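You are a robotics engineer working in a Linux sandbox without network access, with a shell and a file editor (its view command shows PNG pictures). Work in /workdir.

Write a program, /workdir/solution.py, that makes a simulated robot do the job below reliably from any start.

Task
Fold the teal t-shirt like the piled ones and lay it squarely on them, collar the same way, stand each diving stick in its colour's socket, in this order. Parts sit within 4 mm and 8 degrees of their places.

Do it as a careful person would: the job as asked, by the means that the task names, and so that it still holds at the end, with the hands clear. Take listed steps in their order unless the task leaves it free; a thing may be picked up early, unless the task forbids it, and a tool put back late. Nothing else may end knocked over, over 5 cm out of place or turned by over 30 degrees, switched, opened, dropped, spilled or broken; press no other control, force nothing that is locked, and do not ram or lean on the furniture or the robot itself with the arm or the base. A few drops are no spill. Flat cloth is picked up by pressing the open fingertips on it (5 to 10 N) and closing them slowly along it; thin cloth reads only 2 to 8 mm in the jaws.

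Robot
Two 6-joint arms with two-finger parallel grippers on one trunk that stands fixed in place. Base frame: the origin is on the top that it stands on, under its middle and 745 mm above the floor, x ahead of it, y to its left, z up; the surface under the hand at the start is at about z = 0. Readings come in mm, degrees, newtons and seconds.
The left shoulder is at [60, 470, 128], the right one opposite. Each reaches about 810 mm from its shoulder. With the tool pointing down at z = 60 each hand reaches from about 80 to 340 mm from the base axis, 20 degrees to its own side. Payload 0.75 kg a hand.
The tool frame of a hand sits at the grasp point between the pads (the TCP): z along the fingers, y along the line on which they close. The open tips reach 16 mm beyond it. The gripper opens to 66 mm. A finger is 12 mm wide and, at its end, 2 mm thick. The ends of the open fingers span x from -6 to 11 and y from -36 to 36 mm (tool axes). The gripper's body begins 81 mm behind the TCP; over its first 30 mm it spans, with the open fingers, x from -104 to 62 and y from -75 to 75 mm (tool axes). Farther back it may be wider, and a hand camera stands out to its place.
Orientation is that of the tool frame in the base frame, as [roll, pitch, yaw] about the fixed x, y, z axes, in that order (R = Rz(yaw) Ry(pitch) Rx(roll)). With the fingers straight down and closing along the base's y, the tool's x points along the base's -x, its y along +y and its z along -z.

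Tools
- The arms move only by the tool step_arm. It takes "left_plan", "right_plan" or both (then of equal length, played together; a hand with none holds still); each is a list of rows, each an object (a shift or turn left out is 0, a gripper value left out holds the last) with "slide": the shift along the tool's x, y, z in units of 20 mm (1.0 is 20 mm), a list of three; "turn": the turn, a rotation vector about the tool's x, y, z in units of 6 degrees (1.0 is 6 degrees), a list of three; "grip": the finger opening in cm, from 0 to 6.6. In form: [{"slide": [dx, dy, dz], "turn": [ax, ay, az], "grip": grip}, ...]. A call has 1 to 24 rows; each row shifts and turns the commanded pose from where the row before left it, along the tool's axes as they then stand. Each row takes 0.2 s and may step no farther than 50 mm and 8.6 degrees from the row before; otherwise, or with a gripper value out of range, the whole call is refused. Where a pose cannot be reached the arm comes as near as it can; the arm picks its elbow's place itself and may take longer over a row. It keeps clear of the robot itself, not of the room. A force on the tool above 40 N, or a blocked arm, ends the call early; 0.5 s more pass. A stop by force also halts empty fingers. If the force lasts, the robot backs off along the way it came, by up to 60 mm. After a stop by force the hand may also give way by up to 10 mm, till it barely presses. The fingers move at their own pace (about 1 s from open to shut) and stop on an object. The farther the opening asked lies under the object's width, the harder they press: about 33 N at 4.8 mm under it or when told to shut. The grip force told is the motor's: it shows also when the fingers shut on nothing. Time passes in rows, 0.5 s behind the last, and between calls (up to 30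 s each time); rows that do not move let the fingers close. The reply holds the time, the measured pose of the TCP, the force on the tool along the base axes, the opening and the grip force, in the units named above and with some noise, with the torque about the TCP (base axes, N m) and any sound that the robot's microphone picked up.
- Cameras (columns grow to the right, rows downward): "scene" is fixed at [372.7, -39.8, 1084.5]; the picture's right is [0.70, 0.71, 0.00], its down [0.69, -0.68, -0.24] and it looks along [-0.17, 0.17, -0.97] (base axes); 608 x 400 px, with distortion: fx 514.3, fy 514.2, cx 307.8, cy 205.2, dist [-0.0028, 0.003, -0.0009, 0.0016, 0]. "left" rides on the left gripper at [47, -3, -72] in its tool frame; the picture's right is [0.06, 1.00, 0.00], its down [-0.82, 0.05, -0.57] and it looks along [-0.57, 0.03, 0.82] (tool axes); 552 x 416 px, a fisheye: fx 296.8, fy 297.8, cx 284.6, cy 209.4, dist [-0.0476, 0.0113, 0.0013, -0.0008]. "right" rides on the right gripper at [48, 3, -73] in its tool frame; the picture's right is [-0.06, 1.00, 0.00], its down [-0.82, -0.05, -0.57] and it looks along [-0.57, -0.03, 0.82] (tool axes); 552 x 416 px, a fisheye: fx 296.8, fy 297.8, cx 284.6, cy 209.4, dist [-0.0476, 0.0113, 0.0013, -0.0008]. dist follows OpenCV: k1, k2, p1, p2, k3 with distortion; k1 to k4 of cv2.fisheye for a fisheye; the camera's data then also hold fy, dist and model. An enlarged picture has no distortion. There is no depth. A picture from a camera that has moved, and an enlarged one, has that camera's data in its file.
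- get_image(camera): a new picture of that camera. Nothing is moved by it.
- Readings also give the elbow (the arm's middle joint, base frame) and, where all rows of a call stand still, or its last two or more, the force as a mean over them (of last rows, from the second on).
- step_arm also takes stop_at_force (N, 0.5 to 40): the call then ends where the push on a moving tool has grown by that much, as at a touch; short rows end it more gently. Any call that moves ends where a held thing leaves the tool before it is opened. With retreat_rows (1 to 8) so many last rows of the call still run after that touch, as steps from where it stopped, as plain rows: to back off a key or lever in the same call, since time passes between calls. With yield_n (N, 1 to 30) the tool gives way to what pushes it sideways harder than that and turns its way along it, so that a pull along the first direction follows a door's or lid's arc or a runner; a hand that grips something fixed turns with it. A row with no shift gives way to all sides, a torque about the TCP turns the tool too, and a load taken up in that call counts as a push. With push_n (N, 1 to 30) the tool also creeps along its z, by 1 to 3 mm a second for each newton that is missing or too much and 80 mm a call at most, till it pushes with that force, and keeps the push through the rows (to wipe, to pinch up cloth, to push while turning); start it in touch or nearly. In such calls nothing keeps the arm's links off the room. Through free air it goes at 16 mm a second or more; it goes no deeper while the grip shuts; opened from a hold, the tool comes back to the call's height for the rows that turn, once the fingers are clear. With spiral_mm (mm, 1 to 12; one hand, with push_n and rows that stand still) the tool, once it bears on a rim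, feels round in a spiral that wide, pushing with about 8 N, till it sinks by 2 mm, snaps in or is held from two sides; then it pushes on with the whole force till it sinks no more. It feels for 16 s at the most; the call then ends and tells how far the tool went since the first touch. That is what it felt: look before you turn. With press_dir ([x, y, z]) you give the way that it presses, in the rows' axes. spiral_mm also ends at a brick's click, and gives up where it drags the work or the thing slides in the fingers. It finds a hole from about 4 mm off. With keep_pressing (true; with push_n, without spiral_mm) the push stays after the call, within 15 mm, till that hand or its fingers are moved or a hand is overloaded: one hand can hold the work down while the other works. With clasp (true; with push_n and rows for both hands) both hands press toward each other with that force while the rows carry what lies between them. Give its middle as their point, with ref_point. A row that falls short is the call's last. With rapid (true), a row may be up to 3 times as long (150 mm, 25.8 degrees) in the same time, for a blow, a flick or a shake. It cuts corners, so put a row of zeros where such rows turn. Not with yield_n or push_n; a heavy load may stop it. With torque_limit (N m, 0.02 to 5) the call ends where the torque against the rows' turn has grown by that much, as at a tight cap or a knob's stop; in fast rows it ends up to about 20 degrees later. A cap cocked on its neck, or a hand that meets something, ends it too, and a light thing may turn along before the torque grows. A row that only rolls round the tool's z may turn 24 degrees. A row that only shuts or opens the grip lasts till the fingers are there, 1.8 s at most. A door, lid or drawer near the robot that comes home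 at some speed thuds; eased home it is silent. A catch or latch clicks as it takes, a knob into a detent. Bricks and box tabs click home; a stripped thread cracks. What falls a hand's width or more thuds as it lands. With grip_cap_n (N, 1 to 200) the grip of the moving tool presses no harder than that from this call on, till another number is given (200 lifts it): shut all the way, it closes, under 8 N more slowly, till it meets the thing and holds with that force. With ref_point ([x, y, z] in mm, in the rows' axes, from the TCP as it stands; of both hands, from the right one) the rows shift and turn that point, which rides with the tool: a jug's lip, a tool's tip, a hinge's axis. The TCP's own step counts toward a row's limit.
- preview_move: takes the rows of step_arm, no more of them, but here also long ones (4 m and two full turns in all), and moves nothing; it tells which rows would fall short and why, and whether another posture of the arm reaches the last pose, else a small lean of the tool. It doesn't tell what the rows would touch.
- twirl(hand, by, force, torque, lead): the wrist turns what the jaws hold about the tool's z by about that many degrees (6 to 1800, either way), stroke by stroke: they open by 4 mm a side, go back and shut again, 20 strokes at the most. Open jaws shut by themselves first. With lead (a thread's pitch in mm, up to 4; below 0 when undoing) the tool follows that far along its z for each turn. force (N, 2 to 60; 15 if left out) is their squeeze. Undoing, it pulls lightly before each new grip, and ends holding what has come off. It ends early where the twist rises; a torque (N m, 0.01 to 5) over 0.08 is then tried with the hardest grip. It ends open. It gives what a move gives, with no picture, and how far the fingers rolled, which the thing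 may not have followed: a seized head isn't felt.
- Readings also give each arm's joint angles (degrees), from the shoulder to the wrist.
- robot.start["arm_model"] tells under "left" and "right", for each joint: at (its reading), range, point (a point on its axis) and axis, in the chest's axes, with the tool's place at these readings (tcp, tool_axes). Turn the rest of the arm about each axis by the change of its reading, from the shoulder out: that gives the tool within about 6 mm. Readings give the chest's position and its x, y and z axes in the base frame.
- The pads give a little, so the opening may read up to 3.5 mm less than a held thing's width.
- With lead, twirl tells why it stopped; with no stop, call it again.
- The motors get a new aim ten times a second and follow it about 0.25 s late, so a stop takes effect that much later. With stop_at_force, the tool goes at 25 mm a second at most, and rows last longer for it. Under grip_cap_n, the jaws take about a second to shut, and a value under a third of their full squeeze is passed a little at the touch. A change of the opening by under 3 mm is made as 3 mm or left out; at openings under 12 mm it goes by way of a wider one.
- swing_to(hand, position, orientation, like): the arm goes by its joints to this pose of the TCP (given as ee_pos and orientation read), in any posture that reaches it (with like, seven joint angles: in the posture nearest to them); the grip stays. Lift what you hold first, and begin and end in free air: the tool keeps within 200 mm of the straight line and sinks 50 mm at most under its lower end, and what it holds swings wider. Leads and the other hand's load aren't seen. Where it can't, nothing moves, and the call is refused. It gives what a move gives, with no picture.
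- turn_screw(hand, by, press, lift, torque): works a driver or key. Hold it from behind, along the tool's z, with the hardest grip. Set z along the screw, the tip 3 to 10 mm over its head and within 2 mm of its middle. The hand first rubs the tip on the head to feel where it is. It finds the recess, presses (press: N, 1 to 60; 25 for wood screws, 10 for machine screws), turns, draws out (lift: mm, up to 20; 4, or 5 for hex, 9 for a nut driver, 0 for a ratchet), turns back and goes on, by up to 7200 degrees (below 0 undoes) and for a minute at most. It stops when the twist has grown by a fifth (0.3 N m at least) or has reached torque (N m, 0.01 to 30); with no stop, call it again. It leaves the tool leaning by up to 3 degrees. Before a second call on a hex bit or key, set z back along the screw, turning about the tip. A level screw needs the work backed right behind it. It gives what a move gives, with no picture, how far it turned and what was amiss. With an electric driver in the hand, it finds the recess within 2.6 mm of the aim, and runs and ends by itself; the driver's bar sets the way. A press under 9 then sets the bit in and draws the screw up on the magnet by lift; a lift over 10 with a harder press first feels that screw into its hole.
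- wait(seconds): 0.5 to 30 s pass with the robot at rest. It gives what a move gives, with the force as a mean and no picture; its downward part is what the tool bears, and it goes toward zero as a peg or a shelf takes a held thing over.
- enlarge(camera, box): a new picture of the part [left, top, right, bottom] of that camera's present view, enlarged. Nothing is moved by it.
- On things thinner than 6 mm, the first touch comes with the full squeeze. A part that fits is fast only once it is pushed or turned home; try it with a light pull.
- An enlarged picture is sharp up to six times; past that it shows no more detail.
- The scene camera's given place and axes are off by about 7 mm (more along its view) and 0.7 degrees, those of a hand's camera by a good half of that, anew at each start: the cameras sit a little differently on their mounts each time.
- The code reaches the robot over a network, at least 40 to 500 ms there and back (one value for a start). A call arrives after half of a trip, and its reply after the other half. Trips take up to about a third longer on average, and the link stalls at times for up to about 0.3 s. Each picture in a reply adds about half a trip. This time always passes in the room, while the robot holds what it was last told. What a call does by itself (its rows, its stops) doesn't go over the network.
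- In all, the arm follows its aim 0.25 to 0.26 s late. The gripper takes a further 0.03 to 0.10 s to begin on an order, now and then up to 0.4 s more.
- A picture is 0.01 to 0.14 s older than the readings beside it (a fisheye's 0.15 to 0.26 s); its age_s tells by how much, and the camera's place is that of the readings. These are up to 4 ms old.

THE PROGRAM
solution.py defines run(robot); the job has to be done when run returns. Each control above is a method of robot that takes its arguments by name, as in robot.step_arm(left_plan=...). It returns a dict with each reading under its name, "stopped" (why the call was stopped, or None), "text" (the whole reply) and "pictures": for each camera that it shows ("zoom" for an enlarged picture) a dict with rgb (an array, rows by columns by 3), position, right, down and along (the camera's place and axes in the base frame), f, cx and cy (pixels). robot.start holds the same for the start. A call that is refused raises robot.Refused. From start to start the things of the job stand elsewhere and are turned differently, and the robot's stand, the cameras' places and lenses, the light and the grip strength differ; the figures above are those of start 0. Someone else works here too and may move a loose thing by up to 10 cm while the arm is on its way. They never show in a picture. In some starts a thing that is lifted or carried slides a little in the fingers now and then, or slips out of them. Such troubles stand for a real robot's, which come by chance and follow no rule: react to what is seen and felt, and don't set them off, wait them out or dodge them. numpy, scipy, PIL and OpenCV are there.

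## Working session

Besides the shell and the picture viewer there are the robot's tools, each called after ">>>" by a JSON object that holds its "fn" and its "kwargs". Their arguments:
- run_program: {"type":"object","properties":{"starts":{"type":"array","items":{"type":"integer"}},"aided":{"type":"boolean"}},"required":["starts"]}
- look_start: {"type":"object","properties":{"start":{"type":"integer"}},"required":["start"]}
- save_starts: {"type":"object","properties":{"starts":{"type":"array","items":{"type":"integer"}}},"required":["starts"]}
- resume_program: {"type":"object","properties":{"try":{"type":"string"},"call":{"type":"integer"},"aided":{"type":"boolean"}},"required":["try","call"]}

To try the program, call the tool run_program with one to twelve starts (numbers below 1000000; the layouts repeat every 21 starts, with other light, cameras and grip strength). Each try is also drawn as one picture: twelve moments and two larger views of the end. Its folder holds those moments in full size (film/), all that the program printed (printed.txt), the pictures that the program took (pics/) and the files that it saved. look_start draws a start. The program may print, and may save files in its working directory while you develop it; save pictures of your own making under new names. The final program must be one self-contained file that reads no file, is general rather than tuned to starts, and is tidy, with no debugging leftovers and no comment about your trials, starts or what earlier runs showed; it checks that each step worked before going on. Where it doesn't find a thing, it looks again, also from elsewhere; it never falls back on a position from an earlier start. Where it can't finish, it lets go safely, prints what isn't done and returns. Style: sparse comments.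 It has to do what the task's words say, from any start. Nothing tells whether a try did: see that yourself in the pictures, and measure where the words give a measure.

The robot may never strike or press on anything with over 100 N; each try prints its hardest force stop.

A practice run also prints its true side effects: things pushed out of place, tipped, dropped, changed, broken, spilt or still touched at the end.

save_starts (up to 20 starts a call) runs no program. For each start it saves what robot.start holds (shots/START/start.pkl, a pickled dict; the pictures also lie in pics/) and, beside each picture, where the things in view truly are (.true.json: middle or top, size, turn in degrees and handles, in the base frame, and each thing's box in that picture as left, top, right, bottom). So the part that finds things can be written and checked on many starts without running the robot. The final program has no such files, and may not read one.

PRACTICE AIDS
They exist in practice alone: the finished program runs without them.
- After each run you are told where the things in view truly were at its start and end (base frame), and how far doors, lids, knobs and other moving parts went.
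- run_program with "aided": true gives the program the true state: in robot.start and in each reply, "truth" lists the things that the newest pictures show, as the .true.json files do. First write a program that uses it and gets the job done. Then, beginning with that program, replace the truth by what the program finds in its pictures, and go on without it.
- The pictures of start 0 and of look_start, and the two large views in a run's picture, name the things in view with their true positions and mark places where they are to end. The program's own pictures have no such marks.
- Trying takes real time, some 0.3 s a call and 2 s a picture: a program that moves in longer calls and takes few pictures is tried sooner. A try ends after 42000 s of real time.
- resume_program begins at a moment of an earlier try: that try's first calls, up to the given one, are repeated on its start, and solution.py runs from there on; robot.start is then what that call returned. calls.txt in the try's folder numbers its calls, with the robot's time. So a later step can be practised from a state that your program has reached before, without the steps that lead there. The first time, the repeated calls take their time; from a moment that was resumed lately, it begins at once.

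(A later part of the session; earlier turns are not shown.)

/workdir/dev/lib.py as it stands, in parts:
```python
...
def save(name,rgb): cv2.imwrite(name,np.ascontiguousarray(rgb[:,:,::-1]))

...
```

```bash
cd /workdir; cat dev/src/d_cloth.py; cat dev/src/z_main.py
```

```text
# ---------------------------------------------------------------- handling cloth

DIPS = (-10, 5, 20, 30, 38, 44, 50, 56, 62, 70, 80, 90, 100, 110, 125, 140, 155, 170)
LEANS = vec(list(itertools.product(range(-60, 61, 15), DIPS, range(-80, 81, 20))))
LEAN_FRAMES = vec([aim(twist, dip) @ spin("x", side) for twist, dip, side in LEANS])
TRAIL, COMB = 40.0, 35.0


class Upset(Trouble):
    """The cloth has slipped, or is not where it was seen."""


def off_pile(pile, points):
    s, w = np.moveaxis(pile.local(points), -1, 0)
    return np.maximum(np.abs(s - PILE_LENGTH / 2) - PILE_LENGTH / 2, np.abs(w) - PILE_WIDTH / 2)


class Hands:
    """Pinches cloth, carries it and lets it go. Places are those of the fingertips.

    A grip is a point of the cloth's edge and the direction along which the fingers are to close.
    """

    def __init__(self, rig, pile, refuge, table_end):
        self.rig, self.pile, self.refuge, self.table_end = rig, pile, refuge, table_end

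    def spot(self, shirt, edge, depth):
        """Where to pinch: that far inside the edge, clear of the pile's side and of the table's end."""
        depth = min(depth, shirt.depths.max())
        places, deeper = DESK.xy[shirt.depths >= depth], shirt.depths[shirt.depths >= depth] - depth
        cost = (norm(places - edge, axis=1) + 1.5 * deeper + 120 * (np.abs(off_pile(self.pile, places) - 4) < 18)
                + 60 * (places[:, 0] > self.table_end - 14))
        p = places[(cost < cost.min() + 3) & (norm(places - places[cost.argmin()], axis=1) < 18)].mean(0)
        return at(p, PILE_TOP * (off_pile(self.pile, p) < 0))

    def attitudes(self, hand, path, azimuths, partner=None, last_axis=None, tilt=np.eye(3)):
        """Cost and tool frames of the smoothest clear way along a path that begins with a pinch."""
        arm, steps, total, before = self.rig.arms[hand], [], None, None
        for i, tips in enumerate(path):
            frames = (np.eye(3) if i else tilt) @ spin("z", azimuths[i]) @ LEAN_FRAMES
            places = tips - frames[..., 2] * TIP
            q, ok = arm.comfortable(places, frames)
            hull = hull_of(places, frames)
            gaps = [arm.room(places, frames) - 8, (hull[..., 2] - PILE_TOP * (off_pile(self.pile, hull) < 12)).min(1)]
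            if partner is not None:
                gaps.append((((tips + partner[i]) / 2 - hull) @ unit(partner[i] - tips)).min(1) * 1.5 + 6)
            cost = ((((LEANS - (0, 90, 0)) / (25, 45, 40 if i else 1)) ** 2).sum(1) + 200 * ~ok
                    + 100 * (gaps[0] < 0) + 100 * (gaps[1] < 10) + (np.maximum(22 - vec(gaps), 0) ** 2).sum(0) / 30
                    + np.maximum(42 - q[:, 2], 0) ** 2 / 40)
            if not i:
                above, usable = arm.comfortable(places - frames[..., 2] * 40 + UP * 45, frames)
                cost += 30 * ~usable + np.clip(np.abs(above - q)[:, 3:].max(1) - 20, 0, 40) ** 2 / 50
            if last_axis is not None and i == len(path) - 1:
                cost += 25 * ((frames[..., 2] - last_axis) ** 2).sum(1)
            keep = np.argsort(cost)[:400]
            state = np.c_[q[keep, 3:] / 35, frames[keep].reshape(-1, 9) * 2]
            sums = total[:, None] + cdist(before, state, "sqeuclidean") if i else np.zeros((1, len(keep)))
            steps.append((frames[keep], sums.argmin(0)))
            total, before = sums.min(0) + cost[keep], state
        chosen, k = [], total.argmin()
        for frames, links in reversed(steps):
            chosen.insert(0, frames[k])
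            k = links[k]
        return total.min(), chosen

    def gets_at(self, hand, place, closing):
        return min(self.attitudes(hand, [place + UP * 6], [closing + flip])[0] for flip in (90, -90)) < 100

    def plan(self, shirt, grips, legs, depth, turning, scoop):
        """Cost of a transport, and its legs as poses for each hand; the first of them is the pinch."""
        path, ends = [vec([self.spot(shirt, edge, depth) + UP * (6 + 0.4 * scoop) for edge, _ in grips.values()])], [0, 1]
        for leg in legs:
            for point in vec(leg).reshape(len(leg), -1, 3):
                path += list(np.linspace(path[-1], point, int(norm(point - path[-1], axis=1).max() / 70) + 2)[1:])
            ends.append(len(path))
        path = vec(path)
        path[1:, :, 2] = np.maximum(path[1:, :, 2], (PILE_TOP + 14) * (off_pile(self.pile, path[1:]) < 25))
        line, onward = heading((path[:, 0] - path[:, -1]).T), heading((path[-1] - path[-3])[0])
        last_axis = aim(onward + 180, 90 - TRAIL)[:, 2] if turning else None
        poses, total = {}, 0
        for k, (hand, (_, closing)) in enumerate(grips.items()):
            partner = path[:, 1 - k] if len(grips) > 1 else None
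            tilt = turned(np.cross(at(bearing(closing), 0), UP) * scoop)
            cost, frames = min((self.attitudes(hand, path[:, k], closing + flip + line - line[0], partner, last_axis, tilt)
                                for flip in (90, -90)), key=lambda option: option[0])
            poses[hand], total = [by_tips(p, frame) for p, frame in zip(path[:, k], frames)], total + cost
            self.rig.log('  plan', hand, 'cost', cost, 'far', round(self.rig.arms[hand].distance(path[0, k])), 'dips', [round(np.degrees(np.arcsin(-f[2, 2]))) for f in frames], 'trail', round(np.degrees(np.arcsin(frames[-1][:, 2] @ -at(bearing(onward), 0)))))  #D
        return total, [{hand: poses[hand][i:j] for hand in poses} for i, j in zip(ends, ends[1:])]

    def transport(self, shirt, grips, legs, opening, depth, stride, turning=False, scoop=0.0):
        """Pinch, follow each leg's waypoints (a place for each hand), and let go.

        Where the cloth is turned over, the fingers trail at the end and comb out the pinched edge.
        To take all layers of a thick fold, they lean by the angle scoop, so that one of them gets under it.
        """
        first, *stages = self.plan(shirt, grips, legs, depth, turning, scoop)[1]
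        self.pinch(shirt, grips, {hand: poses[0][1] for hand, poses in first.items()}, opening, depth, 5.0 * (scoop > 0))
        for i, stage in enumerate(stages):
            self.carry({h: [(p + UP * 5 * (i == 0), f) for p, f in poses] for h, poses in stage.items()},
                       stride=stride, rest=3 * (stage is not stages[-1]))
            if turning or stage is stages[-1]:
                self.rig.settle(6, 1, **{hand: poses[-1] for hand, poses in stage.items()})
                self.rig.log('   goal', *[tips_of(p[-1]) for p in stage.values()], 'off', *[self.rig.tips(h) - tips_of(p[-1]) for h, p in stage.items()])  #D
        onward = unit(at(vec(legs[-1][-1]).reshape(-1, 3)[0] - vec(legs[-1][0]).reshape(-1, 3)[0], 0))
        self.release(list(grips), opening * 0.75, onward * COMB * turning)

    def pinch(self, shirt, grips, frames, opening, depth, thickness=0.0):
        rig, seen = self.rig, {}

        def lowered(hand, cloth):
            frame = frames[hand]
            height = 2 + np.abs(frame[2]) @ (9, opening / 2, 0)
            return by_tips(self.spot(cloth, grips[hand][0], depth) + UP * height, frame)

        if not all(rig.arms[hand].reaches(lowered(hand, shirt)) for hand in grips):
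            raise Upset("the cloth lies out of reach")
        for hand in sorted(grips, reverse=True):
            p, frame = lowered(hand, shirt)
            rig.move(**{hand: (p - frame[:, 2] * 40 + UP * 45, frame, opening)}, rest=1)
            seen[hand] = revised(shirt, rig.look(hand), shirt.height)
            rig.log('  hover', hand, rig.joints(hand)[3:], 'edge off', seen[hand].depth(grips[hand][0]), 'shift', (lowered(hand, seen[hand])[0] - p)[:2])  #D
            if seen[hand].depth(grips[hand][0]) > 26 or norm((lowered(hand, seen[hand])[0] - p)[:2]) > 34:
                self.withdraw(list(seen))
                raise Upset("the shirt has been moved")
        empty = list(grips)
        for _ in range(3):
            poses = {hand: lowered(hand, seen[hand]) for hand in empty}
            rig.move(**{h: [(p + at(-50 * frame[2, 1] * frame[:, 1], 25), frame, opening), (p, frame)]
                        for h, (p, frame) in poses.items()})
            if any(norm(rig.pose(h)[0] - p) > 35 for h, (p, _) in poses.items()):
                rig.state('astray', poses)  #D
                break
            for hand, (p, _) in poses.items():
                rig.log('   want', hand, tips_of(poses[hand]), 'at', rig.tips(hand))  #D
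                self.close_on(hand, p, opening)
            empty = [hand for hand in empty if not self.holds(hand) or rig.width(hand) < thickness]
            if not empty:
                return
            if not thickness:
                depth, opening = depth + 7, min(opening + 14, 60)
            thickness = 0.0
            rig.grip(empty, opening, 1)
            rig.move(**{hand: (rig.pose(hand)[0] + UP * 30, frames[hand]) for hand in empty})
        self.release(list(grips), opening)
        raise Upset("the fingers did not take the cloth")

    def close_on(self, hand, goal, opening):
        """Press the open fingertips on the cloth and close them along it."""
        rig = self.rig
        here, frame = rig.pose(hand)
        off = at(goal - here, 0)
        rows = [row(frame.T @ off * min(1, 15 / (norm(off) + 1e-9)))] + [row()] * (4 + int(abs(here[2] - goal[2]) / 6))
        sinking = -frame[2] * abs(frame[2, 1]) * opening / 12
        rows += [row(sinking + ((-1) ** i, 0, 0), opening=opening * i / 4) for i in (3, 2, 1, 0)]
        done = rig.step({hand: rows}, push_n=6, press_dir=(frame.T @ -UP).tolist())
        rig.state('shut', [hand])  #D
        if not done or rig.last[hand + "_grasp_force"] < 3:
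            rig.grip([hand], 0, 1)
            rig.state('shut again', [hand])  #D
        for _ in range(2):
            if rig.last[hand + "_grasp_force"] < 6.5 and 0.9 < rig.width(hand) < 5.5:
                rig.step({hand: [row((1, 0, 0), opening=rig.width(hand)), row((-1, 0, 0), opening=0)]})
                rig.state('shut anew', [hand])  #D

    def holds(self, hand):
        return 0.9 < self.rig.width(hand) < 17

    def carry(self, poses, **options):
        done = self.rig.move(**poses, **options)
        self.rig.state('carried', poses)  #D
        if not done or not all(self.holds(hand) for hand in poses):
            self.put_down(list(poses))
            raise Upset("the shirt slipped out of the fingers")

    def put_down(self, hands):
        """Lay what still hangs from a hand on the free part of the table, with the held corner drawn out."""
        rig, holding = self.rig, [hand for hand in hands if self.holds(hand)][-1:]
        self.release([hand for hand in hands if hand not in holding], 40)
        for hand in holding:
            if rig.tips(hand)[2] > 150:
                rig.move(**{h: park(rig, h) for h in hands if h != hand})
                self.lay_at_refuge(hand, rig.tips(hand)[2] + 60)
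            self.release([hand], 40)

    def lay_at_refuge(self, hand, height):
        """Returns the place where the held corner comes to lie."""
        arm, poses = self.rig.arms[hand], []
        toward, distance = arm.toward(self.refuge), arm.distance(self.refuge)
        for ahead, z, dip in ((60, height, 25), (20, 160, 40), (-110, 45, 55)):
            out = min(distance + ahead, np.sqrt(765 ** 2 - (z - arm.shoulder[2]) ** 2))
            poses.append(by_tips(at(arm.shoulder[:2] + bearing(toward) * out, z), aim(toward, dip)))
        self.rig.move(**{hand: poses})
        return self.rig.tips(hand)[:2]

    def release(self, hands, opening, onward=0):
        if hands:
            self.rig.grip(hands, opening, 1)
            self.withdraw(hands, onward)

    def withdraw(self, hands, onward=0):
        away = {}
        for hand in hands:
            p, frame = self.rig.pose(hand)
            if self.rig.arms[hand].room(p + onward, frame) > 0:
                p = p + onward
            back = p - frame[:, 2] * 25 + UP * 25
            away[hand] = [(p, frame), (back, frame), (at(back - frame[:, 2] * 30, max(back[2] + 40, 160)), frame, 66)]
        self.rig.move(**away, stride=32)


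# ---------------------------------------------------------------- the job

def stand_clear(rig):
    """Open the fingers and take both hands out of the way."""
    for hand in ("right", "left"):
        p, frame = rig.pose(hand)
        if rig.width(hand) < 30:
            rig.grip([hand], 40, 1)
        rig.move(**{hand: [(at(p, max(p[2], 240)), frame), park(rig, hand)]})


def run(robot):
    rig, marks, shirt = Rig(robot), {}, None
    for part in ("t-shirt", "diving sticks"):
        if part != "t-shirt" and time.time() - rig.t0 > 12500: break  #D
        try:
            marks = marks or calibrate(rig)
            if part == "t-shirt":
                shirt = ShirtJob(rig, marks)
                shirt.run()
            else:
                StickJob(rig, marks, shirt and shirt.pile).run()
        except (Trouble, robot.Refused) as trouble:
            rig.log('TROUBLE', trouble)  #D
            print(f"Not done ({part}): {trouble}")
        except Exception as e:  #D
            import traceback; rig.log(traceback.format_exc()); print('EXC', repr(e)[:100], [(x.name, x.lineno) for x in traceback.extract_tb(e.__traceback__)][-2:])  #D
        stand_clear(rig)
    rig.log('END', [(n, t.get('centre'), t.get('tilt')) for n, t in rig.truth.items()])  #D
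```

```bash
cd /workdir; cat dev/src/f_sticks.py
```

```text
# ---------------------------------------------------------------- standing the sticks

GRIP_FROM_MIDDLE, STICK_OPENING, BORE = 42.0, 36.0, 10.6


def column(p, top, radius):
    return [vec(*(p[:2] + radius * bearing(a)), z) for z in np.arange(top, 0, -18) for a in range(0, 360, 60)]


def socket_mouth(view, colour, near, radius=45):
    """Middle of the coloured ring round a socket's empty bore; None if no such ring is near."""
    grid = Grid(near - radius, near + radius, 0.5)
    mask = coloured(view.top(grid, SOCKET_TOP)[0], colour, 0.75).astype(np.float32)
    r = np.hypot(*np.mgrid[-20:20.1:0.5, -20:20.1:0.5])
    rim, bore, beyond = (r > BORE) & (r < BORE + 3), r < BORE, (r > 18) & (r < 20)
    kernel = rim / rim.sum() - bore / bore.sum() - 0.2 * beyond / beyond.sum()
    fit = cv2.filter2D(mask, -1, kernel.astype(np.float32), borderType=cv2.BORDER_CONSTANT)
    socket_mouth.fit = fit.max()  #D
    best = grid.xy.reshape(-1, 2)[fit.argmax()]
    return grid.xy[(fit > fit.max() - 0.04) & (norm(grid.xy - best, axis=2) < 5)].mean(0) if fit.max() > 0.42 else None


def end_of_stick(view, rim, outward):
    """Line of sight to the edge of a held stick's end, looked for round the place rim; None if it is not clear."""
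    eye = view.pose()[0]
    across = unit(np.cross(outward, rim - eye))
    ahead = unit(np.cross(rim - eye, across))
    t, u = np.mgrid[-15:11:0.25, -20:20:0.25]
    rgb = view.sample(rim + t[..., None] * ahead + u[..., None] * across)[0]
    inner = (abs(t + 7.5) < 4.5) & (abs(u) < 4)
    inner &= np.ptp(rgb, axis=2) >= np.median(np.ptp(rgb[inner], axis=1))
    hue, saturation, _ = cv2.cvtColor(np.median(rgb[inner], 0)[None, None], cv2.COLOR_RGB2HSV)[0, 0]
    hsv = cv2.cvtColor(rgb, cv2.COLOR_RGB2HSV)
    like = (abs(wrap(hsv[..., 0] - hue)) < 18 - 11 * saturation) & (hsv[..., 1] > 0.6 * saturation) & (abs(u) < 16)
    like = cv2.morphologyEx(cv2.medianBlur(like.astype(np.uint8), 7), cv2.MORPH_OPEN, np.ones((1, 17)))
    over_band, over_specks = (cv2.morphologyEx(like, cv2.MORPH_CLOSE, np.ones((n, 1))) for n in (25, 9))
    labels = cv2.connectedComponents(np.where(t < -1, over_band, over_specks))[1]
    body = labels == 1 + np.bincount(labels[inner], minlength=2)[1:].argmax()
    end_of_stick.dbg = (rgb, body)  #D
    end = t[body].max(initial=-15)
    if saturation < 0.2 or not -10 < end < 9 or not (body & (t < end - 4)).any():
        return None
    return unit(rim + ahead * end + across * u[body & (abs(t - end + 4) < 2)].mean() - eye)


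def stick_in_hand(view, foot, axis):
    """Foot and direction of the held stick, fitted to where its ends show in the picture, and whether both do."""
    eye = view.pose()[0]
    across = unit(np.cross(axis, eye - foot))
    basis, lever = vec(axis, np.cross(across, axis), across), STICK_LENGTH / 2 + GRIP_FROM_MIDDLE

    def placed(x):
        lean = unit(axis + x[3:] * (0.06, 0.035) @ basis[1:])
        return foot + axis * lever + x[:3] * (6, 2.5, 2) @ basis - lean * lever, lean

    def rims(x):
        end, lean = placed(x)
        return end + basis[1] * STICK_AXIS, end + lean * STICK_LENGTH - basis[1] * STICK_AXIS

    rays = [end_of_stick(view, rim, axis * sign) for rim, sign in zip(rims(np.zeros(5)), (-1, 1))]
    stick_in_hand.ends = [ray is not None for ray in rays]  #D
    stick_in_hand.dbg = [(end_of_stick(view, rim, axis * sign), end_of_stick.dbg)[1] for rim, sign in zip(rims(np.zeros(5)), (-1, 1))]  #D
    fit = least_squares(lambda x: np.hstack([x] + [np.cross(rim - eye, ray) / 0.5 for rim, ray in zip(rims(x), rays)
                                                   if ray is not None]), np.zeros(5))
    return *placed(fit.x), all(ray is not None for ray in rays)


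class StickJob:
    """What is known of the sticks and their sockets, and the steps to stand them."""

    def __init__(self, rig, marks, pile):
        self.rig, self.arm, self.pile = rig, rig.arms["left"], pile
        self.holes = {c: p[:2] for (kind, c), p in marks.items() if kind == "socket"}
        self.lying = {c: (p[:2], vec(0, 1)) for (kind, c), p in marks.items() if kind == "stick"}
        self.standing = set()

    def obstacles(self, but):
        points = column(self.arm.shoulder, 130, 75) + column(vec(0, 0), 500, 25)
        for colour, p in self.holes.items():
            points += column(p, SOCKET_TOP, 15) + (column(p, STICK_LENGTH + 6, 9) if colour in self.standing else [])
        for colour, (p, along) in self.lying.items():
            points += [at(p + along * s + left_of(along) * w, z) for s in range(-60, 61, 12)
                       for w, z in ((-9, 8), (0, 16), (9, 8)) if colour != but]
        if self.pile is not None:
            points += [at(self.pile.place(s, w), PILE_TOP + 45) for s in np.linspace(0, PILE_LENGTH, 9)
                       for w in np.linspace(-PILE_WIDTH / 2, PILE_WIDTH / 2, 7)]
        return vec(points)

    def note_sticks(self, view):
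        lying = {c: stick for c, stick in lying_sticks(view).items() if c not in self.standing}
        self.lying.update(lying)
        return lying

    def note_sockets(self, seen):
        """The stand is rigid, so the sockets out of sight move with those that were seen."""
        both = [c for c in seen if c in self.holes]
        if both:
            old, new = (vec([places[c] for c in both]) @ (1, 1j) for places in (self.holes, seen))
            twist = np.angle(np.vdot(old - old.mean(), new - new.mean())) if len(both) > 1 else 0.0
            for colour, p in self.holes.items():
                moved = (complex(*p) - old.mean()) * np.exp(1j * twist) + new.mean()
                self.holes[colour] = vec(moved.real, moved.imag)
        self.holes.update(seen)

    def mouths(self, view, radius):
        seen = {c: socket_mouth(view, c, self.holes.get(c, self.stand()), radius) for c in STICKS if c not in self.standing}
        return {c: p for c, p in seen.items() if p is not None}

    def stand(self):
        return np.mean(list(self.holes.values()), 0) if self.holes else vec(270, 350)

    def find_socket(self, colour):
        for roll, shift in ((0, (0, 0)), (60, (0, 0)), (0, (60, 0)), (0, (0, -110)), (0, (0, 110)), (0, (-60, 0))):
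            view = look_at(self.rig, "left", at(self.holes.get(colour, self.stand()) + shift, SOCKET_TOP), 290,
                           roll=roll, lowest=200)
            seen = self.mouths(view, 150) if view is not None else {}
            self.note_sockets(seen)
            if colour in seen:
                return True
        return False

    def find_stick(self, colour):
        """Look at a lying stick from above, searching the table if it is not where it was."""
        spots = [self.lying[colour][0]] * 2 if colour in self.lying else []
        spots += [self.stand() + (90, 0), (420, 330), (420, 130), (280, 520), (400, -30), (200, 250), (200, 130),
                  (130, 330), (400, -200)]
        for i, spot in enumerate(spots):
            for _ in range(2):
                view = look_at(self.rig, "left", at(spot, STICK_AXIS), 270 if i < 2 else 340, roll=50 * (i == 1), lowest=180)
                if view is None or colour not in self.note_sticks(view):
                    break
                if norm(self.lying[colour][0] - spot) < 70:
                    return True
                spot = self.lying[colour][0]
        return False

    def upright(self, colour, held, foot, points):
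        """Clearance and tool frame of the best way to stand the held stick in its socket."""
        best = (-np.inf, None)
        for azimuth in range(-180, 180, 10):
            frame = spin("z", azimuth) @ held
            low, high = ((at(self.holes[colour], z) - frame @ foot, frame) for z in (4, 150))
            if self.arm.easy(low, -5) and self.arm.inverse(high) is not None:
                score = (min(clearance(low, points, STICK_OPENING), self.arm.room(*low), 20)
                         - np.abs(self.arm.inverse(low)[[3, 5]]).sum() / 60 - 8 * (not self.arm.easy(high, 10)))
                best = max(best, (score, frame), key=lambda option: option[0])
        return best

    def plan(self, colour):
        """Grasp near one end with the fingers leaning along the stick, so that they lean when it stands too."""
        middle, along = self.lying[colour]
        points, options = self.obstacles(colour), []
        for top, dip in itertools.product((along, -along), (45, 55, 65, 75)):
            pose = by_tips(at(middle + top * (GRIP_FROM_MIDDLE - 5), 5), aim(heading(-top), dip))
            if self.arm.easy(pose, 10) and self.arm.easy((pose[0] + UP * 60, pose[1]), 10):
                foot = pose[1].T @ (at(middle - top * STICK_LENGTH / 2, STICK_AXIS) - pose[0])
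                score, _ = self.upright(colour, aim(0, dip + 90), foot, points)
                options.append((min(score, clearance(pose, points, STICK_OPENING)) - (dip - 45) / 5, top, pose))
        self.rig.log('plan', colour, [round(o[0]) if np.isfinite(o[0]) else None for o in options])  #D
        best = max(options, key=lambda option: option[0], default=[-np.inf])
        return best[1:] if np.isfinite(best[0]) else None

    def holding(self):
        return 10 < self.rig.width("left") < 24

    def still_there(self, colour, top):
        """Whether the end of the stick that is about to be grasped shows where it was seen."""
        view, end = self.rig.look("left"), self.lying[colour][0] + top * STICK_LENGTH / 2
        shares = []
        for ahead, heights in ((0, (5, 8, 11)), (22, (0, 2, 4))):
            rgb, seen = view.sample(vec([[at(end + top * ahead + left_of(top) * w, z) for w in range(-4, 5, 2)] for z in heights]))
            shares.append((coloured(rgb, colour, 0.75) & seen).mean())
        self.rig.log('  there', colour, vec(shares) * 100)  #D
        return shares[0] > 0.4 > shares[1]

    def pick(self, colour, wary):
        """Returns the held stick's foot and direction in the tool's axes; None if it was not taken."""
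        rig, plan = self.rig, self.plan(colour)
        if plan is None:
            return None
        top, (p, frame) = plan
        rig.move(left=[(at(p, 190), frame, STICK_OPENING), (p + UP * 14, frame)])
        rig.settle(2.5, 2, left=(p + UP * 14, frame))
        rig.state('over', ['left'])  #D
        if wary and not self.still_there(colour, top):
            rig.move(left=(at(p, 170), frame))
            return None
        for _ in range(3):
            rig.step({"left": [row()] * 7}, push_n=6, press_dir=(frame.T @ -UP).tolist())
            rig.state('touch', ['left'])  #D
            if rig.tips("left")[2] < 12:
                break
        rig.grip(["left"], 0, 1)
        rig.state('shut', ['left'])  #D
        p, frame = rig.pose("left")
        level = unit(np.cross(frame[:, 1], UP))
        axis = frame.T @ level * np.sign(level[:2] @ top)
        foot = frame.T @ (at(self.lying[colour][0] - top * STICK_LENGTH / 2, rig.tips("left")[2] + 1) - p) * [1, 0, 1]
        if not self.holding():
            rig.grip(["left"], STICK_OPENING, 1)
        rig.move(left=(at(p, 170), frame))
        rig.state('lifted', ['left'])  #D
        return (foot, axis) if self.holding() else None

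    def hover(self, colour, foot, axis):
        """Hold the stick upright beside its socket and see where both are; a doubtful sight is taken anew.

        Returns the tool's frame and the stick's foot and axis; no frame if the stick has slid or the socket is lost.
        """
        rig, expected = self.rig, [(foot, axis, 7, 3)]
        for tries_left, aside in zip((4, 3, 2, 1, 0), (22, 36 + 8j, 24 - 14j, 40 - 22j, 22)):
            side = unit(vec(0, 1, 0) - axis * axis[1])
            frame = self.upright(colour, vec(np.cross(side, axis), side, axis), foot, self.obstacles(colour))[1]
            if frame is None:
                break
            here, off = rig.pose("left"), complex(*unit(frame[:2] @ (vec(-47, 0, 72) + foot))) * aside
            goal = at(self.holes[colour] + (off.real, off.imag), 142) - frame @ foot, frame
            rig.move(left=[(at(here[0], max(here[0][2], 250)), here[1]), (goal[0] + UP * 15, frame), goal])
            rig.settle(4, 2, left=goal)
            rig.state('high', ['left'])  #D
            if not self.holding():
                break
            view, (p, now) = rig.look("left"), rig.pose("left")
            end, lean, whole = stick_in_hand(view, p + now @ foot, now @ axis)
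            rig.log('  in hand', end - p - now @ foot, np.degrees(norm(lean - now @ axis)), stick_in_hand.ends)  #D
            mouth = socket_mouth(view, colour, self.holes[colour])
            mouth = socket_mouth(view, colour, self.holes[colour], 140) if mouth is None else mouth
            rig.log('  mouth', None if mouth is None else mouth - self.holes[colour], socket_mouth.fit)  #D
            if mouth is not None:
                shift, end, lean = norm(mouth - self.holes[colour]), now.T @ (end - p), now.T @ lean
                self.note_sockets({colour: mouth})
                if shift < 10 and (whole or not tries_left) and any(
                        norm(end - f) < off and np.degrees(norm(lean - a)) < tilt for f, a, off, tilt in expected):
                    return turned(np.degrees(np.cross(frame @ lean, UP))) @ frame, end, lean
                expected += [(end, lean, 2, 1)] * whole
        return None, foot, axis

    def insert(self, colour, foot, axis):
        rig = self.rig
        for _ in range(4):
            frame, foot, axis = self.hover(colour, foot, axis)
            if frame is None:
                break
            goal = at(self.holes[colour], SOCKET_TOP + 8) - frame @ foot, frame
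            rig.move(left=(goal[0] + UP * 6, frame))
            rig.settle(1.0, 3, left=goal)
            self.log_hover(colour, goal, foot)  #D
            height = rim = self.press(frame, foot)
            if rim > SOCKET_TOP - 10 and self.holding():
                rig.step({"left": [row((0, 0, 0))] * 4}, push_n=6, spiral_mm=6, press_dir=(frame.T @ -UP).tolist())
                rig.log('  spiral', rig.last['text'][-420:].replace('\n', ' '))  #D
                height = self.press(frame, foot)
            if not self.holding():
                return False
            p, now = rig.pose("left")
            if height < 17 and norm((p + now @ foot)[:2] - self.holes[colour]) < 9.5:
                rig.grip(["left"], STICK_OPENING, 1)
                rig.move(left=[(p - now[:, 2] * 40 + UP * 10, now), (at(p - now[:, 2] * 50, 220), now)])
                return True
            if height > SOCKET_TOP - 10:
                # The height of the touch tells how far along the line of sight the foot really is.
                sight = foot - (47, 0, -72)
                foot = foot - sight / (frame @ sight)[2] * np.clip(rim - SOCKET_TOP, -8, 8)
            rig.move(left=(p + UP * 60, now))
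        self.lay_down(colour)
        return False

    def log_hover(self, colour, goal, foot):  #D
        rig = self.rig  #D
        if not rig.truth: return  #D
        rig.look('left')  #D
        SOCK = {'purple': (-50, -25), 'green': (-50, 25), 'pink': (0, -25), 'yellow': (0, 25), 'blue': (50, -25), 'red': (50, 25)}  #D
        st, t = rig.truth['diving stick stand'], rig.truth[colour + ' diving stick']  #D
        p, now = rig.pose('left')  #D
        rig.log('  low', 'off', (p + now @ foot) - at(self.holes[colour], SOCKET_TOP), 'TRUE', t['centre'][:2] - vec(st['centre'][:2]) - spin('z', wrap(st['yaw'], 90))[:2, :2] @ SOCK[colour], t['foot_top_z'][0] - 36, 'tilt', t['tilt'], 'cam', unit((now @ (vec(47, 0, -72) - foot))[:2]))  #D

    def press(self, frame, foot):
        """Press the held stick gently down till it sinks no more; returns the height of its foot."""
        height = np.inf
        for _ in range(5):
            self.rig.step({"left": [row()] * 8}, push_n=5, press_dir=(frame.T @ -UP).tolist())
            p, now = self.rig.pose("left")
            before, height = height, (p + now @ foot)[2]
            self.rig.log('  pressed', height, 'xy', (p + now @ foot)[:2], self.rig.force('left'), self.rig.width('left'))  #D
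            if height < 9 or height > before - 2:
                break
        return height

    def lay_down(self, colour):
        """Put a stick that is still in the hand back where it lay."""
        rig = self.rig
        plan = self.plan(colour) if self.holding() else None
        if plan is not None:
            p, frame = plan[1]
            here = rig.pose("left")
            rig.move(left=[(at(here[0], 260), here[1]), (at(p, 200), frame), (p + UP * 25, frame)])
            rig.step({"left": [row()] * 12}, push_n=3, press_dir=(frame.T @ -UP).tolist())
            rig.grip(["left"], STICK_OPENING, 1)
            rig.move(left=(at(p, 190), frame))

    def check(self):
        """Forget the sticks whose tops do not show above their sockets."""
        unseen = set(self.standing)
        for roll in (0, 60, -60):
            view = look_at(self.rig, "left", at(self.stand(), 100), 230, roll=roll, lowest=220) if unseen else None
            for colour in list(unseen) if view is not None else []:
                grid = Grid(self.holes[colour] - 14, self.holes[colour] + 14, 1)
                mask, disc = coloured(view.top(grid, STICK_LENGTH + 6)[0], colour, 0.75), grid.disc(10)
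                cover = cv2.filter2D(mask.astype(np.float32), -1, disc / disc.sum())[5:-5, 5:-5].max()
                self.rig.log('check', colour, float(cover) * 100)  #D
                if cover > 0.9:
                    unseen.remove(colour)
        self.standing -= unseen

    def stand_up(self, colour):
        for tries_left in (2, 1, 0):
            known = colour in self.holes and tries_left == 2
            if not (known or self.find_socket(colour)) or not self.find_stick(colour):
                return
            held = self.pick(colour, wary=tries_left > 0)
            if held is not None and self.insert(colour, *held):
                self.standing.add(colour)
                self.lying.pop(colour)
                return

    def run(self):
        for _ in range(3):
            for colour in ("pink", "yellow", "green", "purple", "red", "blue"):
                if colour not in self.standing:
                    self.stand_up(colour)
            self.check()
            if len(self.standing) == len(STICKS):
                return
        raise Trouble("not standing in their sockets: the " + ", ".join(set(STICKS) - self.standing) + " stick")
```

```bash
cd /workdir; ls runs/024_start213 | head -20; ls runs/024_start213/film; grep -n -i "purple" runs/024_start213/printed.txt | cut -c1-220 | head -50
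```

```text
calls.txt
film
film.png
log.txt
pics
printed.txt
s038.pkl
s043.pkl
s055.pkl
s076.pkl
s101.pkl
s121.pkl
s142.pkl
s148.pkl
s154.pkl
s160.pkl
s166.pkl
s178.pkl
s198.pkl
s210.pkl
00_0s.png
01_46s.png
02_130s.png
03_211s.png
04_332s.png
05_639s.png
06_792s.png
07_1102s.png
08_1370s.png
09_1687s.png
10_2319s.png
11_2494s.png
2:Not done (diving sticks): not standing in their sockets: the purple stick
```

```bash
cd /workdir; grep -n -i "plan purple" runs/024_start213/log.txt | cut -c1-200 | head -20; n=$(grep -n "plan purple" runs/024_start213/log.txt | head -1 | cut -d: -f1); sed -n "${n},$((n+70))p" runs/024_start213/log.txt | cut -c1-200
```

```text
406:[532 t=960.1 r=11668] plan purple [-17, -10]
457:[594 t=1108.2 r=12414] plan purple [-17, -10]
458:[602 t=1124.1 r=12523] plan purple [-17, -10]
503:[662 t=1271.0 r=13035] plan purple [-17, -10]
504:[670 t=1286.7 r=13099] plan purple [-26, -18, -10]
552:[735 t=1439.2 r=13609] plan purple [-26, -18, -10]
586:[785 t=1520.8 r=13850] plan purple [-26, -16, -17]
641:[856 t=1664.5 r=14412] plan purple [-26, -16, -17]
642:[865 t=1681.6 r=14487] plan purple [-26, -16, -17]
685:[924 t=1776.5 r=14908] plan purple [-26, -16, -17]
686:[932 t=1792.7 r=14996] plan purple [-28, -16, -17]
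736:[999 t=1951.0 r=15678] plan purple [-28, -16, -17]
742:[1007 t=1967.1 r=15751] plan purple [-28, -13, -17]
811:[1091 t=2138.1 r=16496] plan purple [-28, -13, -17]
812:[1099 t=2154.2 r=16604] plan purple [-25, -18, -17]
855:[1160 t=2305.2 r=17338] plan purple [-25, -18, -17]
856:[1168 t=2321.4 r=17400] plan purple [-23, -17, -17]
905:[1234 t=2475.9 r=18137] plan purple [-23, -17, -17]
[532 t=960.1 r=11668] plan purple [-17, -10]
[534 t=963.4 r=11710] over l:[379, 25, 19] F[1, -1, 5] w35.5 g0.0 
[535 t=963.4 r=11718]   there purple [93.3, 0.0]
[536 t=965.9 r=11800] touch l:[378, 24, 2] F[4, -3, 14] w35.5 g0.0 
[537 t=967.0 r=11840] shut l:[373, 19, 2] F[-2, 2, 9] w17.8 g27.5 
[538 t=968.5 r=11881] lifted l:[375, 24, 129] F[2, 0, -7] w17.8 g27.8 
[540 t=974.1 r=11901] high l:[174, 247, 239] F[4, 0, 3] w17.0 g27.9 
[541 t=974.1 r=11904]   in hand [0.8, -1.1, -3.5] 0.3 [True, True]
[541 t=974.1 r=11904]   mouth None 0.41355988
[542 t=975.5 r=11908] high l:[168, 232, 237] F[-1, 2, 2] w17.0 g27.9 
[543 t=975.5 r=11911]   in hand [0.8, -0.8, -3.8] 0.2 [True, True]
[543 t=975.5 r=11911]   mouth [-3.5, -2.8] 0.596451
[548 t=980.1 r=11931]   low off [-0.2, 1.0, 6.3] TRUE [0.0, 2.0] 12.0 tilt 1 cam [0.8, 0.6]
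[549 t=982.7 r=11942]   pressed 32.3 xy [189.8, 254.9] [1.4, 1.2, 11.1] 17.0
[550 t=985.0 r=11951]   pressed 32.3 xy [189.7, 254.8] [3.2, 0.6, 9.9] 17.0
[551 t=1001.9 r=12027]   spiral 02] right_wrist_torque: [-0.01, -0.02, 0.01] right_width: 65.9 right_grasp_force: 0.1 right_joint angles: [-37.3, -26.0, 0.0, 105.1, 1.0, 99.5, 2.3] right_elbow: [-1.9,
[552 t=1004.3 r=12041]   pressed 32.7 xy [189.2, 246.9] [6.9, 0.4, 10.1] 17.0
[553 t=1006.6 r=12051]   pressed 32.6 xy [189.0, 247.0] [3.8, 0.5, 8.9] 17.0
[556 t=1010.3 r=12063] high l:[172, 240, 237] F[10, -3, -1] w17.0 g27.7 
[557 t=1010.3 r=12065]   in hand [-0.4, -1.4, -1.8] 0.8 [True, True]
[557 t=1010.3 r=12065]   mouth None 0.38091773
[558 t=1011.8 r=12069] high l:[168, 224, 236] F[6, -1, -2] w17.0 g28.4 
[559 t=1011.8 r=12071]   in hand [-0.0, -1.6, -1.0] 0.8 [True, True]
[559 t=1011.8 r=12071]   mouth [1.1, -0.3] 0.6626331
[562 t=1014.3 r=12079]   low off [-0.3, 0.7, 8.6] TRUE [-1.0, 2.0] 11.0 tilt 2 cam [0.6, 0.8]
[563 t=1017.0 r=12086]   pressed 35.0 xy [187.5, 257.2] [3.7, 1.0, 10.6] 17.0
[564 t=1019.3 r=12093]   pressed 34.9 xy [187.4, 257.4] [4.7, 0.0, 9.1] 17.0
[565 t=1036.2 r=12154]   spiral 0.02] right_wrist_torque: [0.0, 0.01, 0.02] right_width: 65.9 right_grasp_force: 0.1 right_joint angles: [-37.3, -26.0, 0.0, 105.1, 1.0, 99.5, 2.3] right_elbow: [-1.9, 
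[566 t=1038.5 r=12162]   pressed 34.6 xy [179.7, 256.9] [6.6, -1.8, 9.5] 17.0
[567 t=1040.8 r=12170]   pressed 34.6 xy [179.2, 257.1] [5.8, -1.8, 8.8] 17.0
[569 t=1043.2 r=12180] high l:[170, 240, 239] F[-5, 3, -2] w16.6 g28.1 
[570 t=1043.2 r=12183]   in hand [-0.3, 0.1, -1.6] 0.2 [True, True]
[570 t=1043.2 r=12183]   mouth None 0.4034812
[571 t=1044.6 r=12187] high l:[170, 225, 236] F[-7, 4, -2] w16.6 g27.9 
[572 t=1044.6 r=12190]   in hand [0.1, 0.2, -1.6] 0.1 [True, True]
[572 t=1044.6 r=12190]   mouth [0.5, -0.9] 0.42645773
[577 t=1049.0 r=12206]   low off [-2.3, 0.2, 6.1] TRUE [0.0, 0.0] 9.0 tilt 2 cam [0.7, 0.8]
[578 t=1051.7 r=12214]   pressed 34.3 xy [189.6, 254.5] [4.2, 1.2, 10.9] 15.9
[579 t=1053.9 r=12221]   pressed 34.3 xy [189.3, 254.4] [2.9, -0.8, 7.8] 15.9
[580 t=1070.8 r=12283]   spiral 0.04] right_wrist_torque: [0.02, -0.01, 0.0] right_width: 65.9 right_grasp_force: 0.0 right_joint angles: [-37.3, -26.0, 0.0, 105.1, 1.0, 99.5, 2.3] right_elbow: [-1.9,
[581 t=1073.1 r=12291]   pressed 34.6 xy [183.1, 249.2] [6.4, -2.2, 10.6] 15.5
[582 t=1075.4 r=12298]   pressed 34.6 xy [182.8, 249.3] [5.8, -2.3, 11.0] 15.5
[584 t=1077.9 r=12305] high l:[174, 239, 238] F[0, 2, -3] w15.5 g27.4 
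[585 t=1077.9 r=12307]   in hand [-0.6, 1.5, -1.6] 0.9 [True, True]
[585 t=1077.9 r=12307]   mouth [-0.2, 0.2] 0.5029376
[588 t=1080.5 r=12316]   low off [1.1, -0.6, 8.3] TRUE [1.0, -1.0] 11.0 tilt 2 cam [0.6, 0.8]
[589 t=1083.2 r=12323]   pressed 35.1 xy [189.4, 256.3] [-0.2, 0.4, 10.9] 15.5
[590 t=1085.5 r=12331]   pressed 35.1 xy [189.3, 256.5] [1.4, -0.5, 11.2] 15.5
[591 t=1102.4 r=12394]   spiral .0] right_wrist_torque: [-0.01, 0.0, -0.01] right_width: 65.9 right_grasp_force: 0.0 right_joint angles: [-37.3, -26.0, 0.0, 105.1, 1.0, 99.5, 2.4] right_elbow: [-1.9, 
[592 t=1104.8 r=12403]   pressed 35.0 xy [180.8, 256.8] [3.5, -2.0, 11.4] 15.5
[593 t=1107.1 r=12410]   pressed 35.1 xy [180.3, 257.0] [5.5, -1.1, 10.1] 15.5
[594 t=1108.2 r=12414] plan purple [-17, -10]
[602 t=1124.1 r=12523] plan purple [-17, -10]
[604 t=1127.5 r=12530] over l:[384, 26, 20] F[1, -1, 4] w35.5 g0.1 
[605 t=1127.5 r=12531]   there purple [66.7, 0.0]
[606 t=1129.9 r=12557] touch l:[384, 26, 2] F[2, -3, 12] w35.5 g0.4 
[607 t=1131.1 r=12570] shut l:[382, 24, 2] F[-3, 3, 11] w17.8 g27.4 
[608 t=1132.7 r=12581] lifted l:[381, 27, 129] F[1, -1, -7] w17.8 g28.1 
[610 t=1138.2 r=12596] high l:[174, 243, 239] F[8, -1, 0] w17.8 g27.8 
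[611 t=1138.2 r=12598]   in hand [-1.1, -0.4, -7.5] 1.7 [True, True]
[611 t=1138.2 r=12598]   mouth [-2.3, -1.0] 0.67514515
[612 t=1139.5 r=12601] high l:[166, 230, 235] F[8, -3, 1] w17.8 g27.9 
[613 t=1139.5 r=12602]   in hand [-1.4, 0.1, -6.0] 2.1 [True, True]
[613 t=1139.5 r=12602]   mouth [0.2, -1.0] 0.59551644
[616 t=1142.1 r=12610]   low off [0.3, -0.3, 8.8] TRUE [2.0, 2.0] 18.0 tilt 3 cam [0.7, 0.7]
[617 t=1144.7 r=12616]   pressed 28.6 xy [190.6, 256.5] [1.4, -0.2, 4.0] 17.8
[618 t=1147.0 r=12623]   pressed 27.7 xy [192.6, 253.2] [-0.9, 0.8, 9.4] 17.8
[619 t=1163.9 r=12681]   spiral .01] right_wrist_torque: [-0.02, 0.01, 0.02] right_width: 65.9 right_grasp_force: 0.0 right_joint angles: [-37.3, -26.0, 0.0, 105.1, 1.0, 99.5, 2.4] right_elbow: [-1.9,
[620 t=1166.2 r=12690]   pressed 28.0 xy [195.0, 245.7] [5.7, 0.1, 10.4] 17.8
[621 t=1168.5 r=12699]   pressed 27.9 xy [194.9, 245.6] [5.2, 1.4, 10.0] 17.8
[624 t=1171.9 r=12709] high l:[171, 238, 235] F[9, -1, 0] w17.8 g27.7 
```

View /workdir/runs/024_start213/film.png

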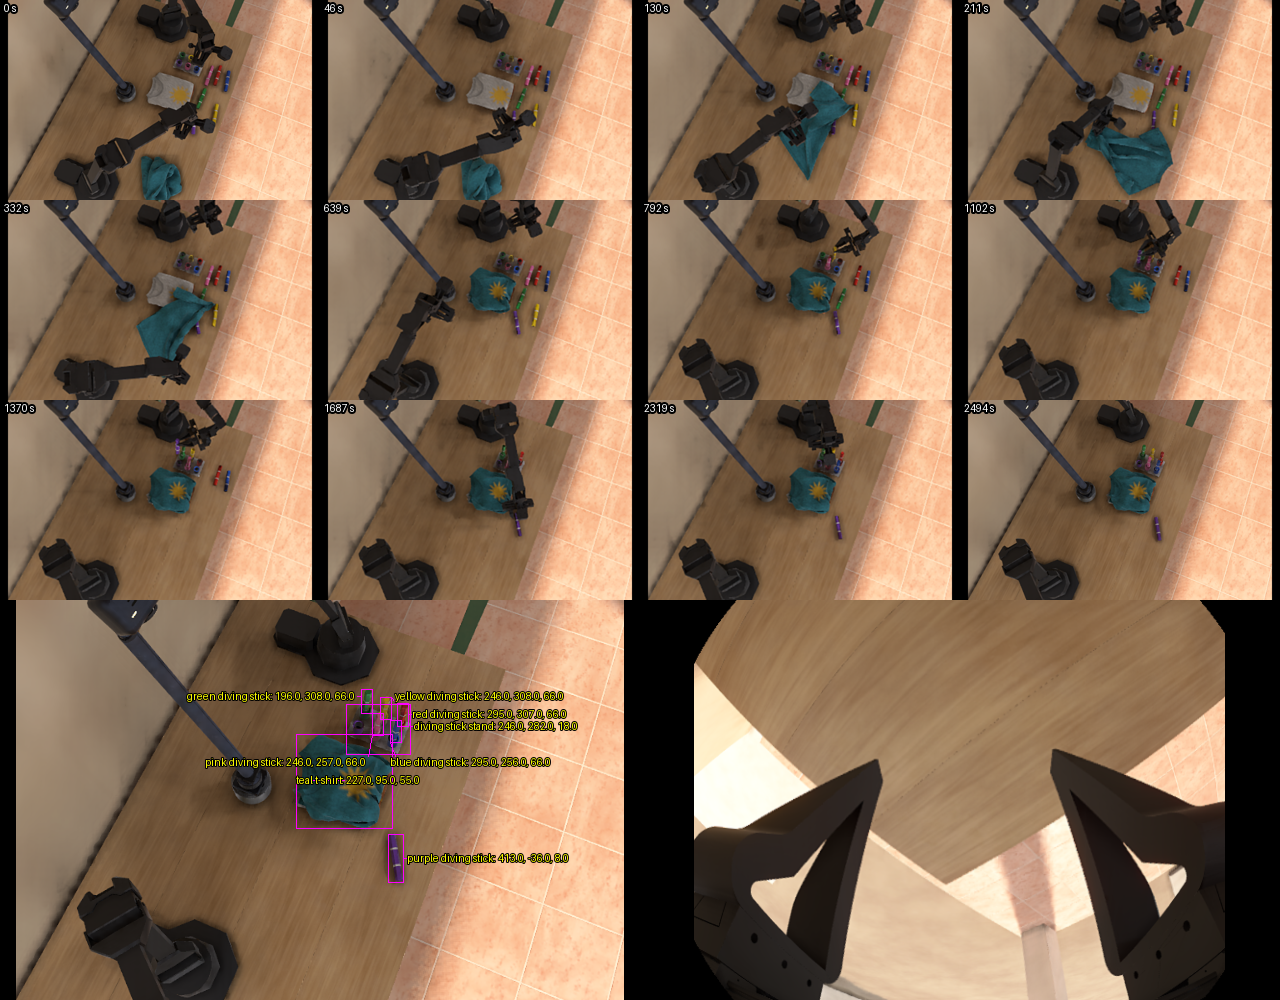

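```bash
cd /workdir; ls runs/024_start213/pics | grep -E "^(54[0-9]|57[0-9]|6[01][0-9]|12[0-9][0-9])_" | grep png | head -30; ls runs/024_start213/pics | wc -l; grep -n "low off\|pressed" runs/024_start213/log.txt | sed -n '1,200p' | grep "low off" | cut -c1-150 | tail -32
```

```text
1207_left.png
1212_left.png
1220_left.png
1225_left.png
1238_left.png
1240_left.png
1250_left.png
1253_left.png
1256_left.png
1265_left.png
1267_left.png
1272_left.png
1281_left.png
1286_left.png
1295_left.png
541_left.png
544_left.png
574_left.png
579_left.png
604_left.png
613_left.png
615_left.png
618_left.png
536
418:[548 t=980.1 r=11931]   low off [-0.2, 1.0, 6.3] TRUE [0.0, 2.0] 12.0 tilt 1 cam [0.8, 0.6]
430:[562 t=1014.3 r=12079]   low off [-0.3, 0.7, 8.6] TRUE [-1.0, 2.0] 11.0 tilt 2 cam [0.6, 0.8]
442:[577 t=1049.0 r=12206]   low off [-2.3, 0.2, 6.1] TRUE [0.0, 0.0] 9.0 tilt 2 cam [0.7, 0.8]
451:[588 t=1080.5 r=12316]   low off [1.1, -0.6, 8.3] TRUE [1.0, -1.0] 11.0 tilt 2 cam [0.6, 0.8]
470:[616 t=1142.1 r=12610]   low off [0.3, -0.3, 8.8] TRUE [2.0, 2.0] 18.0 tilt 3 cam [0.7, 0.7]
479:[628 t=1174.3 r=12719]   low off [0.0, 0.8, 8.1] TRUE [-1.0, -1.0] 15.0 tilt 5 cam [0.6, 0.8]
488:[642 t=1208.6 r=12825]   low off [-1.7, 1.3, 5.5] TRUE [-2.0, -1.0] 10.0 tilt 5 cam [0.6, 0.8]
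497:[656 t=1243.4 r=12943]   low off [0.6, 0.3, 6.8] TRUE [-2.0, -3.0] 6.0 tilt 4 cam [0.6, 0.8]
515:[686 t=1306.6 r=13166]   low off [-0.7, 0.8, 6.1] TRUE [1.0, 1.0] 12.0 tilt 1 cam [0.9, 0.5]
527:[700 t=1340.7 r=13278]   low off [0.5, -0.1, 7.7] TRUE [2.0, 2.0] 19.0 tilt 3 cam [0.7, 0.7]
536:[714 t=1374.8 r=13391]   low off [0.8, -0.5, 7.1] TRUE [0.0, -1.0] 15.0 tilt 4 cam [0.7, 0.7]
546:[729 t=1411.4 r=13512]   low off [-2.0, -0.4, 6.2] TRUE [-4.0, -3.0] 6.0 tilt 4 cam [0.6, 0.8]
563:[756 t=1473.8 r=13714]   low off [-0.2, 1.8, 6.0] TRUE [-3.0, 0.0] 8.0 tilt 179 cam [0.9, 0.5]
577:[776 t=1506.0 r=13808]   low off [-0.7, 1.2, 7.3] TRUE [0.0, 1.0] 12.0 tilt 1 cam [-0.3, -0.9]
595:[799 t=1539.5 r=13953]   low off [-0.8, -0.3, 6.8] TRUE [0.0, -2.0] 11.0 tilt 1 cam [0.5, 0.9]
608:[816 t=1577.5 r=14079]   low off [-0.6, 0.2, 5.9] TRUE [0.0, -3.0] 7.0 tilt 3 cam [0.3, 0.9]
627:[837 t=1619.2 r=14252]   low off [-0.9, 0.5, 7.0] TRUE [-1.0, -2.0] 7.0 tilt 4 cam [0.4, 0.9]
634:[849 t=1634.6 r=14304]   low off [-0.6, 1.4, 7.1] TRUE [-2.0, -1.0] 8.0 tilt 3 cam [0.2, 1.0]
654:[882 t=1702.7 r=14632]   low off [-0.3, 1.1, 5.8] TRUE [-1.0, 0.0] 9.0 tilt 2 cam [0.5, 0.9]
664:[896 t=1738.4 r=14773]   low off [-0.7, 1.2, 6.0] TRUE [1.0, 3.0] 12.0 tilt 1 cam [0.5, 0.9]
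671:[907 t=1752.5 r=14823]   low off [1.0, -0.9, 7.4] TRUE [2.0, 0.0] 14.0 tilt 1 cam [0.5, 0.9]
681:[920 t=1768.1 r=14880]   low off [-2.2, 0.9, 5.1] TRUE [-1.0, 2.0] 12.0 tilt 1 cam [0.5, 0.9]
694:[945 t=1811.4 r=15124]   low off [0.0, 0.0, 6.9] TRUE [1.0, 0.0] 12.0 tilt 1 cam [0.5, 0.9]
704:[957 t=1845.6 r=15257]   low off [0.7, -0.9, 8.2] TRUE [0.0, -2.0] 11.0 tilt 2 cam [0.5, 0.9]
716:[974 t=1882.4 r=15412]   low off [-0.4, 0.9, 6.1] TRUE [-1.0, -1.0] 10.0 tilt 2 cam [0.4, 0.9]
729:[992 t=1921.2 r=15555]   low off [-0.3, 0.0, 6.3] TRUE [-3.0, -2.0] 7.0 tilt 3 cam [0.4, 0.9]
751:[1022 t=1986.6 r=15834]   low off [-0.3, 0.1, 6.4] TRUE [-0.6, -0.9] 10.0 tilt 1 cam [0.5, 0.9]
761:[1036 t=2022.3 r=15969]   low off [-0.5, 0.7, 6.7] TRUE [-1.0, 0.0] 11.0 tilt 2 cam [0.5, 0.9]
783:[1061 t=2066.5 r=16147]   low off [-1.9, -1.2, 6.3] TRUE [-2.0, -1.0] 2.0 tilt 1 cam [0.3, 0.9]
805:[1085 t=2110.2 r=16373]   low off [-0.8, 0.5, 6.3] TRUE [-1.0, -1.0] -1.0 tilt 0 cam [0.3, 0.9]
822:[1115 t=2176.2 r=16760]   low off [-1.0, 1.5, 6.0] TRUE [-1.0, 2.0] 11.0 tilt 2 cam [0.4, 0.9]
831:[1127 t=2208.9 r=16910]   low off [0.4, 0.2, 8.2] TRUE [1.0, 1.0] 12.0 tilt 1 cam [0.5, 0.9]
```

```bash
cd /workdir; grep -n "low off" runs/024_start213/log.txt | head -5 | cut -c1-150; python - <<'E'
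from PIL import Image
import glob,os
d='runs/024_start213/pics/'
fs=sorted(glob.glob(d+'*_left.png'),key=lambda f:int(os.path.basename(f).split('_')[0]))
sel=[f for f in fs if 540<=int(os.path.basename(f).split('_')[0])<=700]
print([os.path.basename(f) for f in sel])
im=Image.new('RGB',(552*3,416*2))
for i,f in enumerate(sel[:6]): im.paste(Image.open(f),(552*(i%3),416*(i//3)))
im.save('/tmp/a.png')
E
```

```text
297:[387 t=690.1 r=10517]   low off [-1.6, 0.2, 6.3] TRUE [-3.0, -2.0] 11.0 tilt 1 cam [1.0, 0.3]
311:[409 t=724.3 r=10645]   low off [-0.3, 1.0, 6.3] TRUE [0.0, 1.0] 10.0 tilt 0 cam [0.8, 0.6]
332:[432 t=765.1 r=10831]   low off [-1.8, 1.8, 7.1] TRUE [2.0, 3.0] 9.0 tilt 6 cam [0.8, 0.6]
353:[454 t=805.1 r=10964]   low off [0.7, 1.4, 6.4] TRUE [4.0, 4.0] 8.0 tilt 7 cam [0.8, 0.7]
371:[473 t=843.0 r=11115]   low off [0.0, 0.3, 7.9] TRUE [0.0, -1.0] 9.0 tilt 2 cam [0.8, 0.6]
['541_left.png', '544_left.png', '550_left.png', '555_left.png', '563_left.png', '568_left.png', '574_left.png', '579_left.png', '587_left.png', '590_left.png', '596_left.png', '599_left.png', '604_left.png', '613_left.png', '615_left.png', '618_left.png', '627_left.png', '629_left.png', '634_left.png', '642_left.png', '645_left.png', '658_left.png', '660_left.png', '663_left.png', '669_left.png', '671_left.png', '674_left.png', '684_left.png', '687_left.png', '696_left.png']
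```

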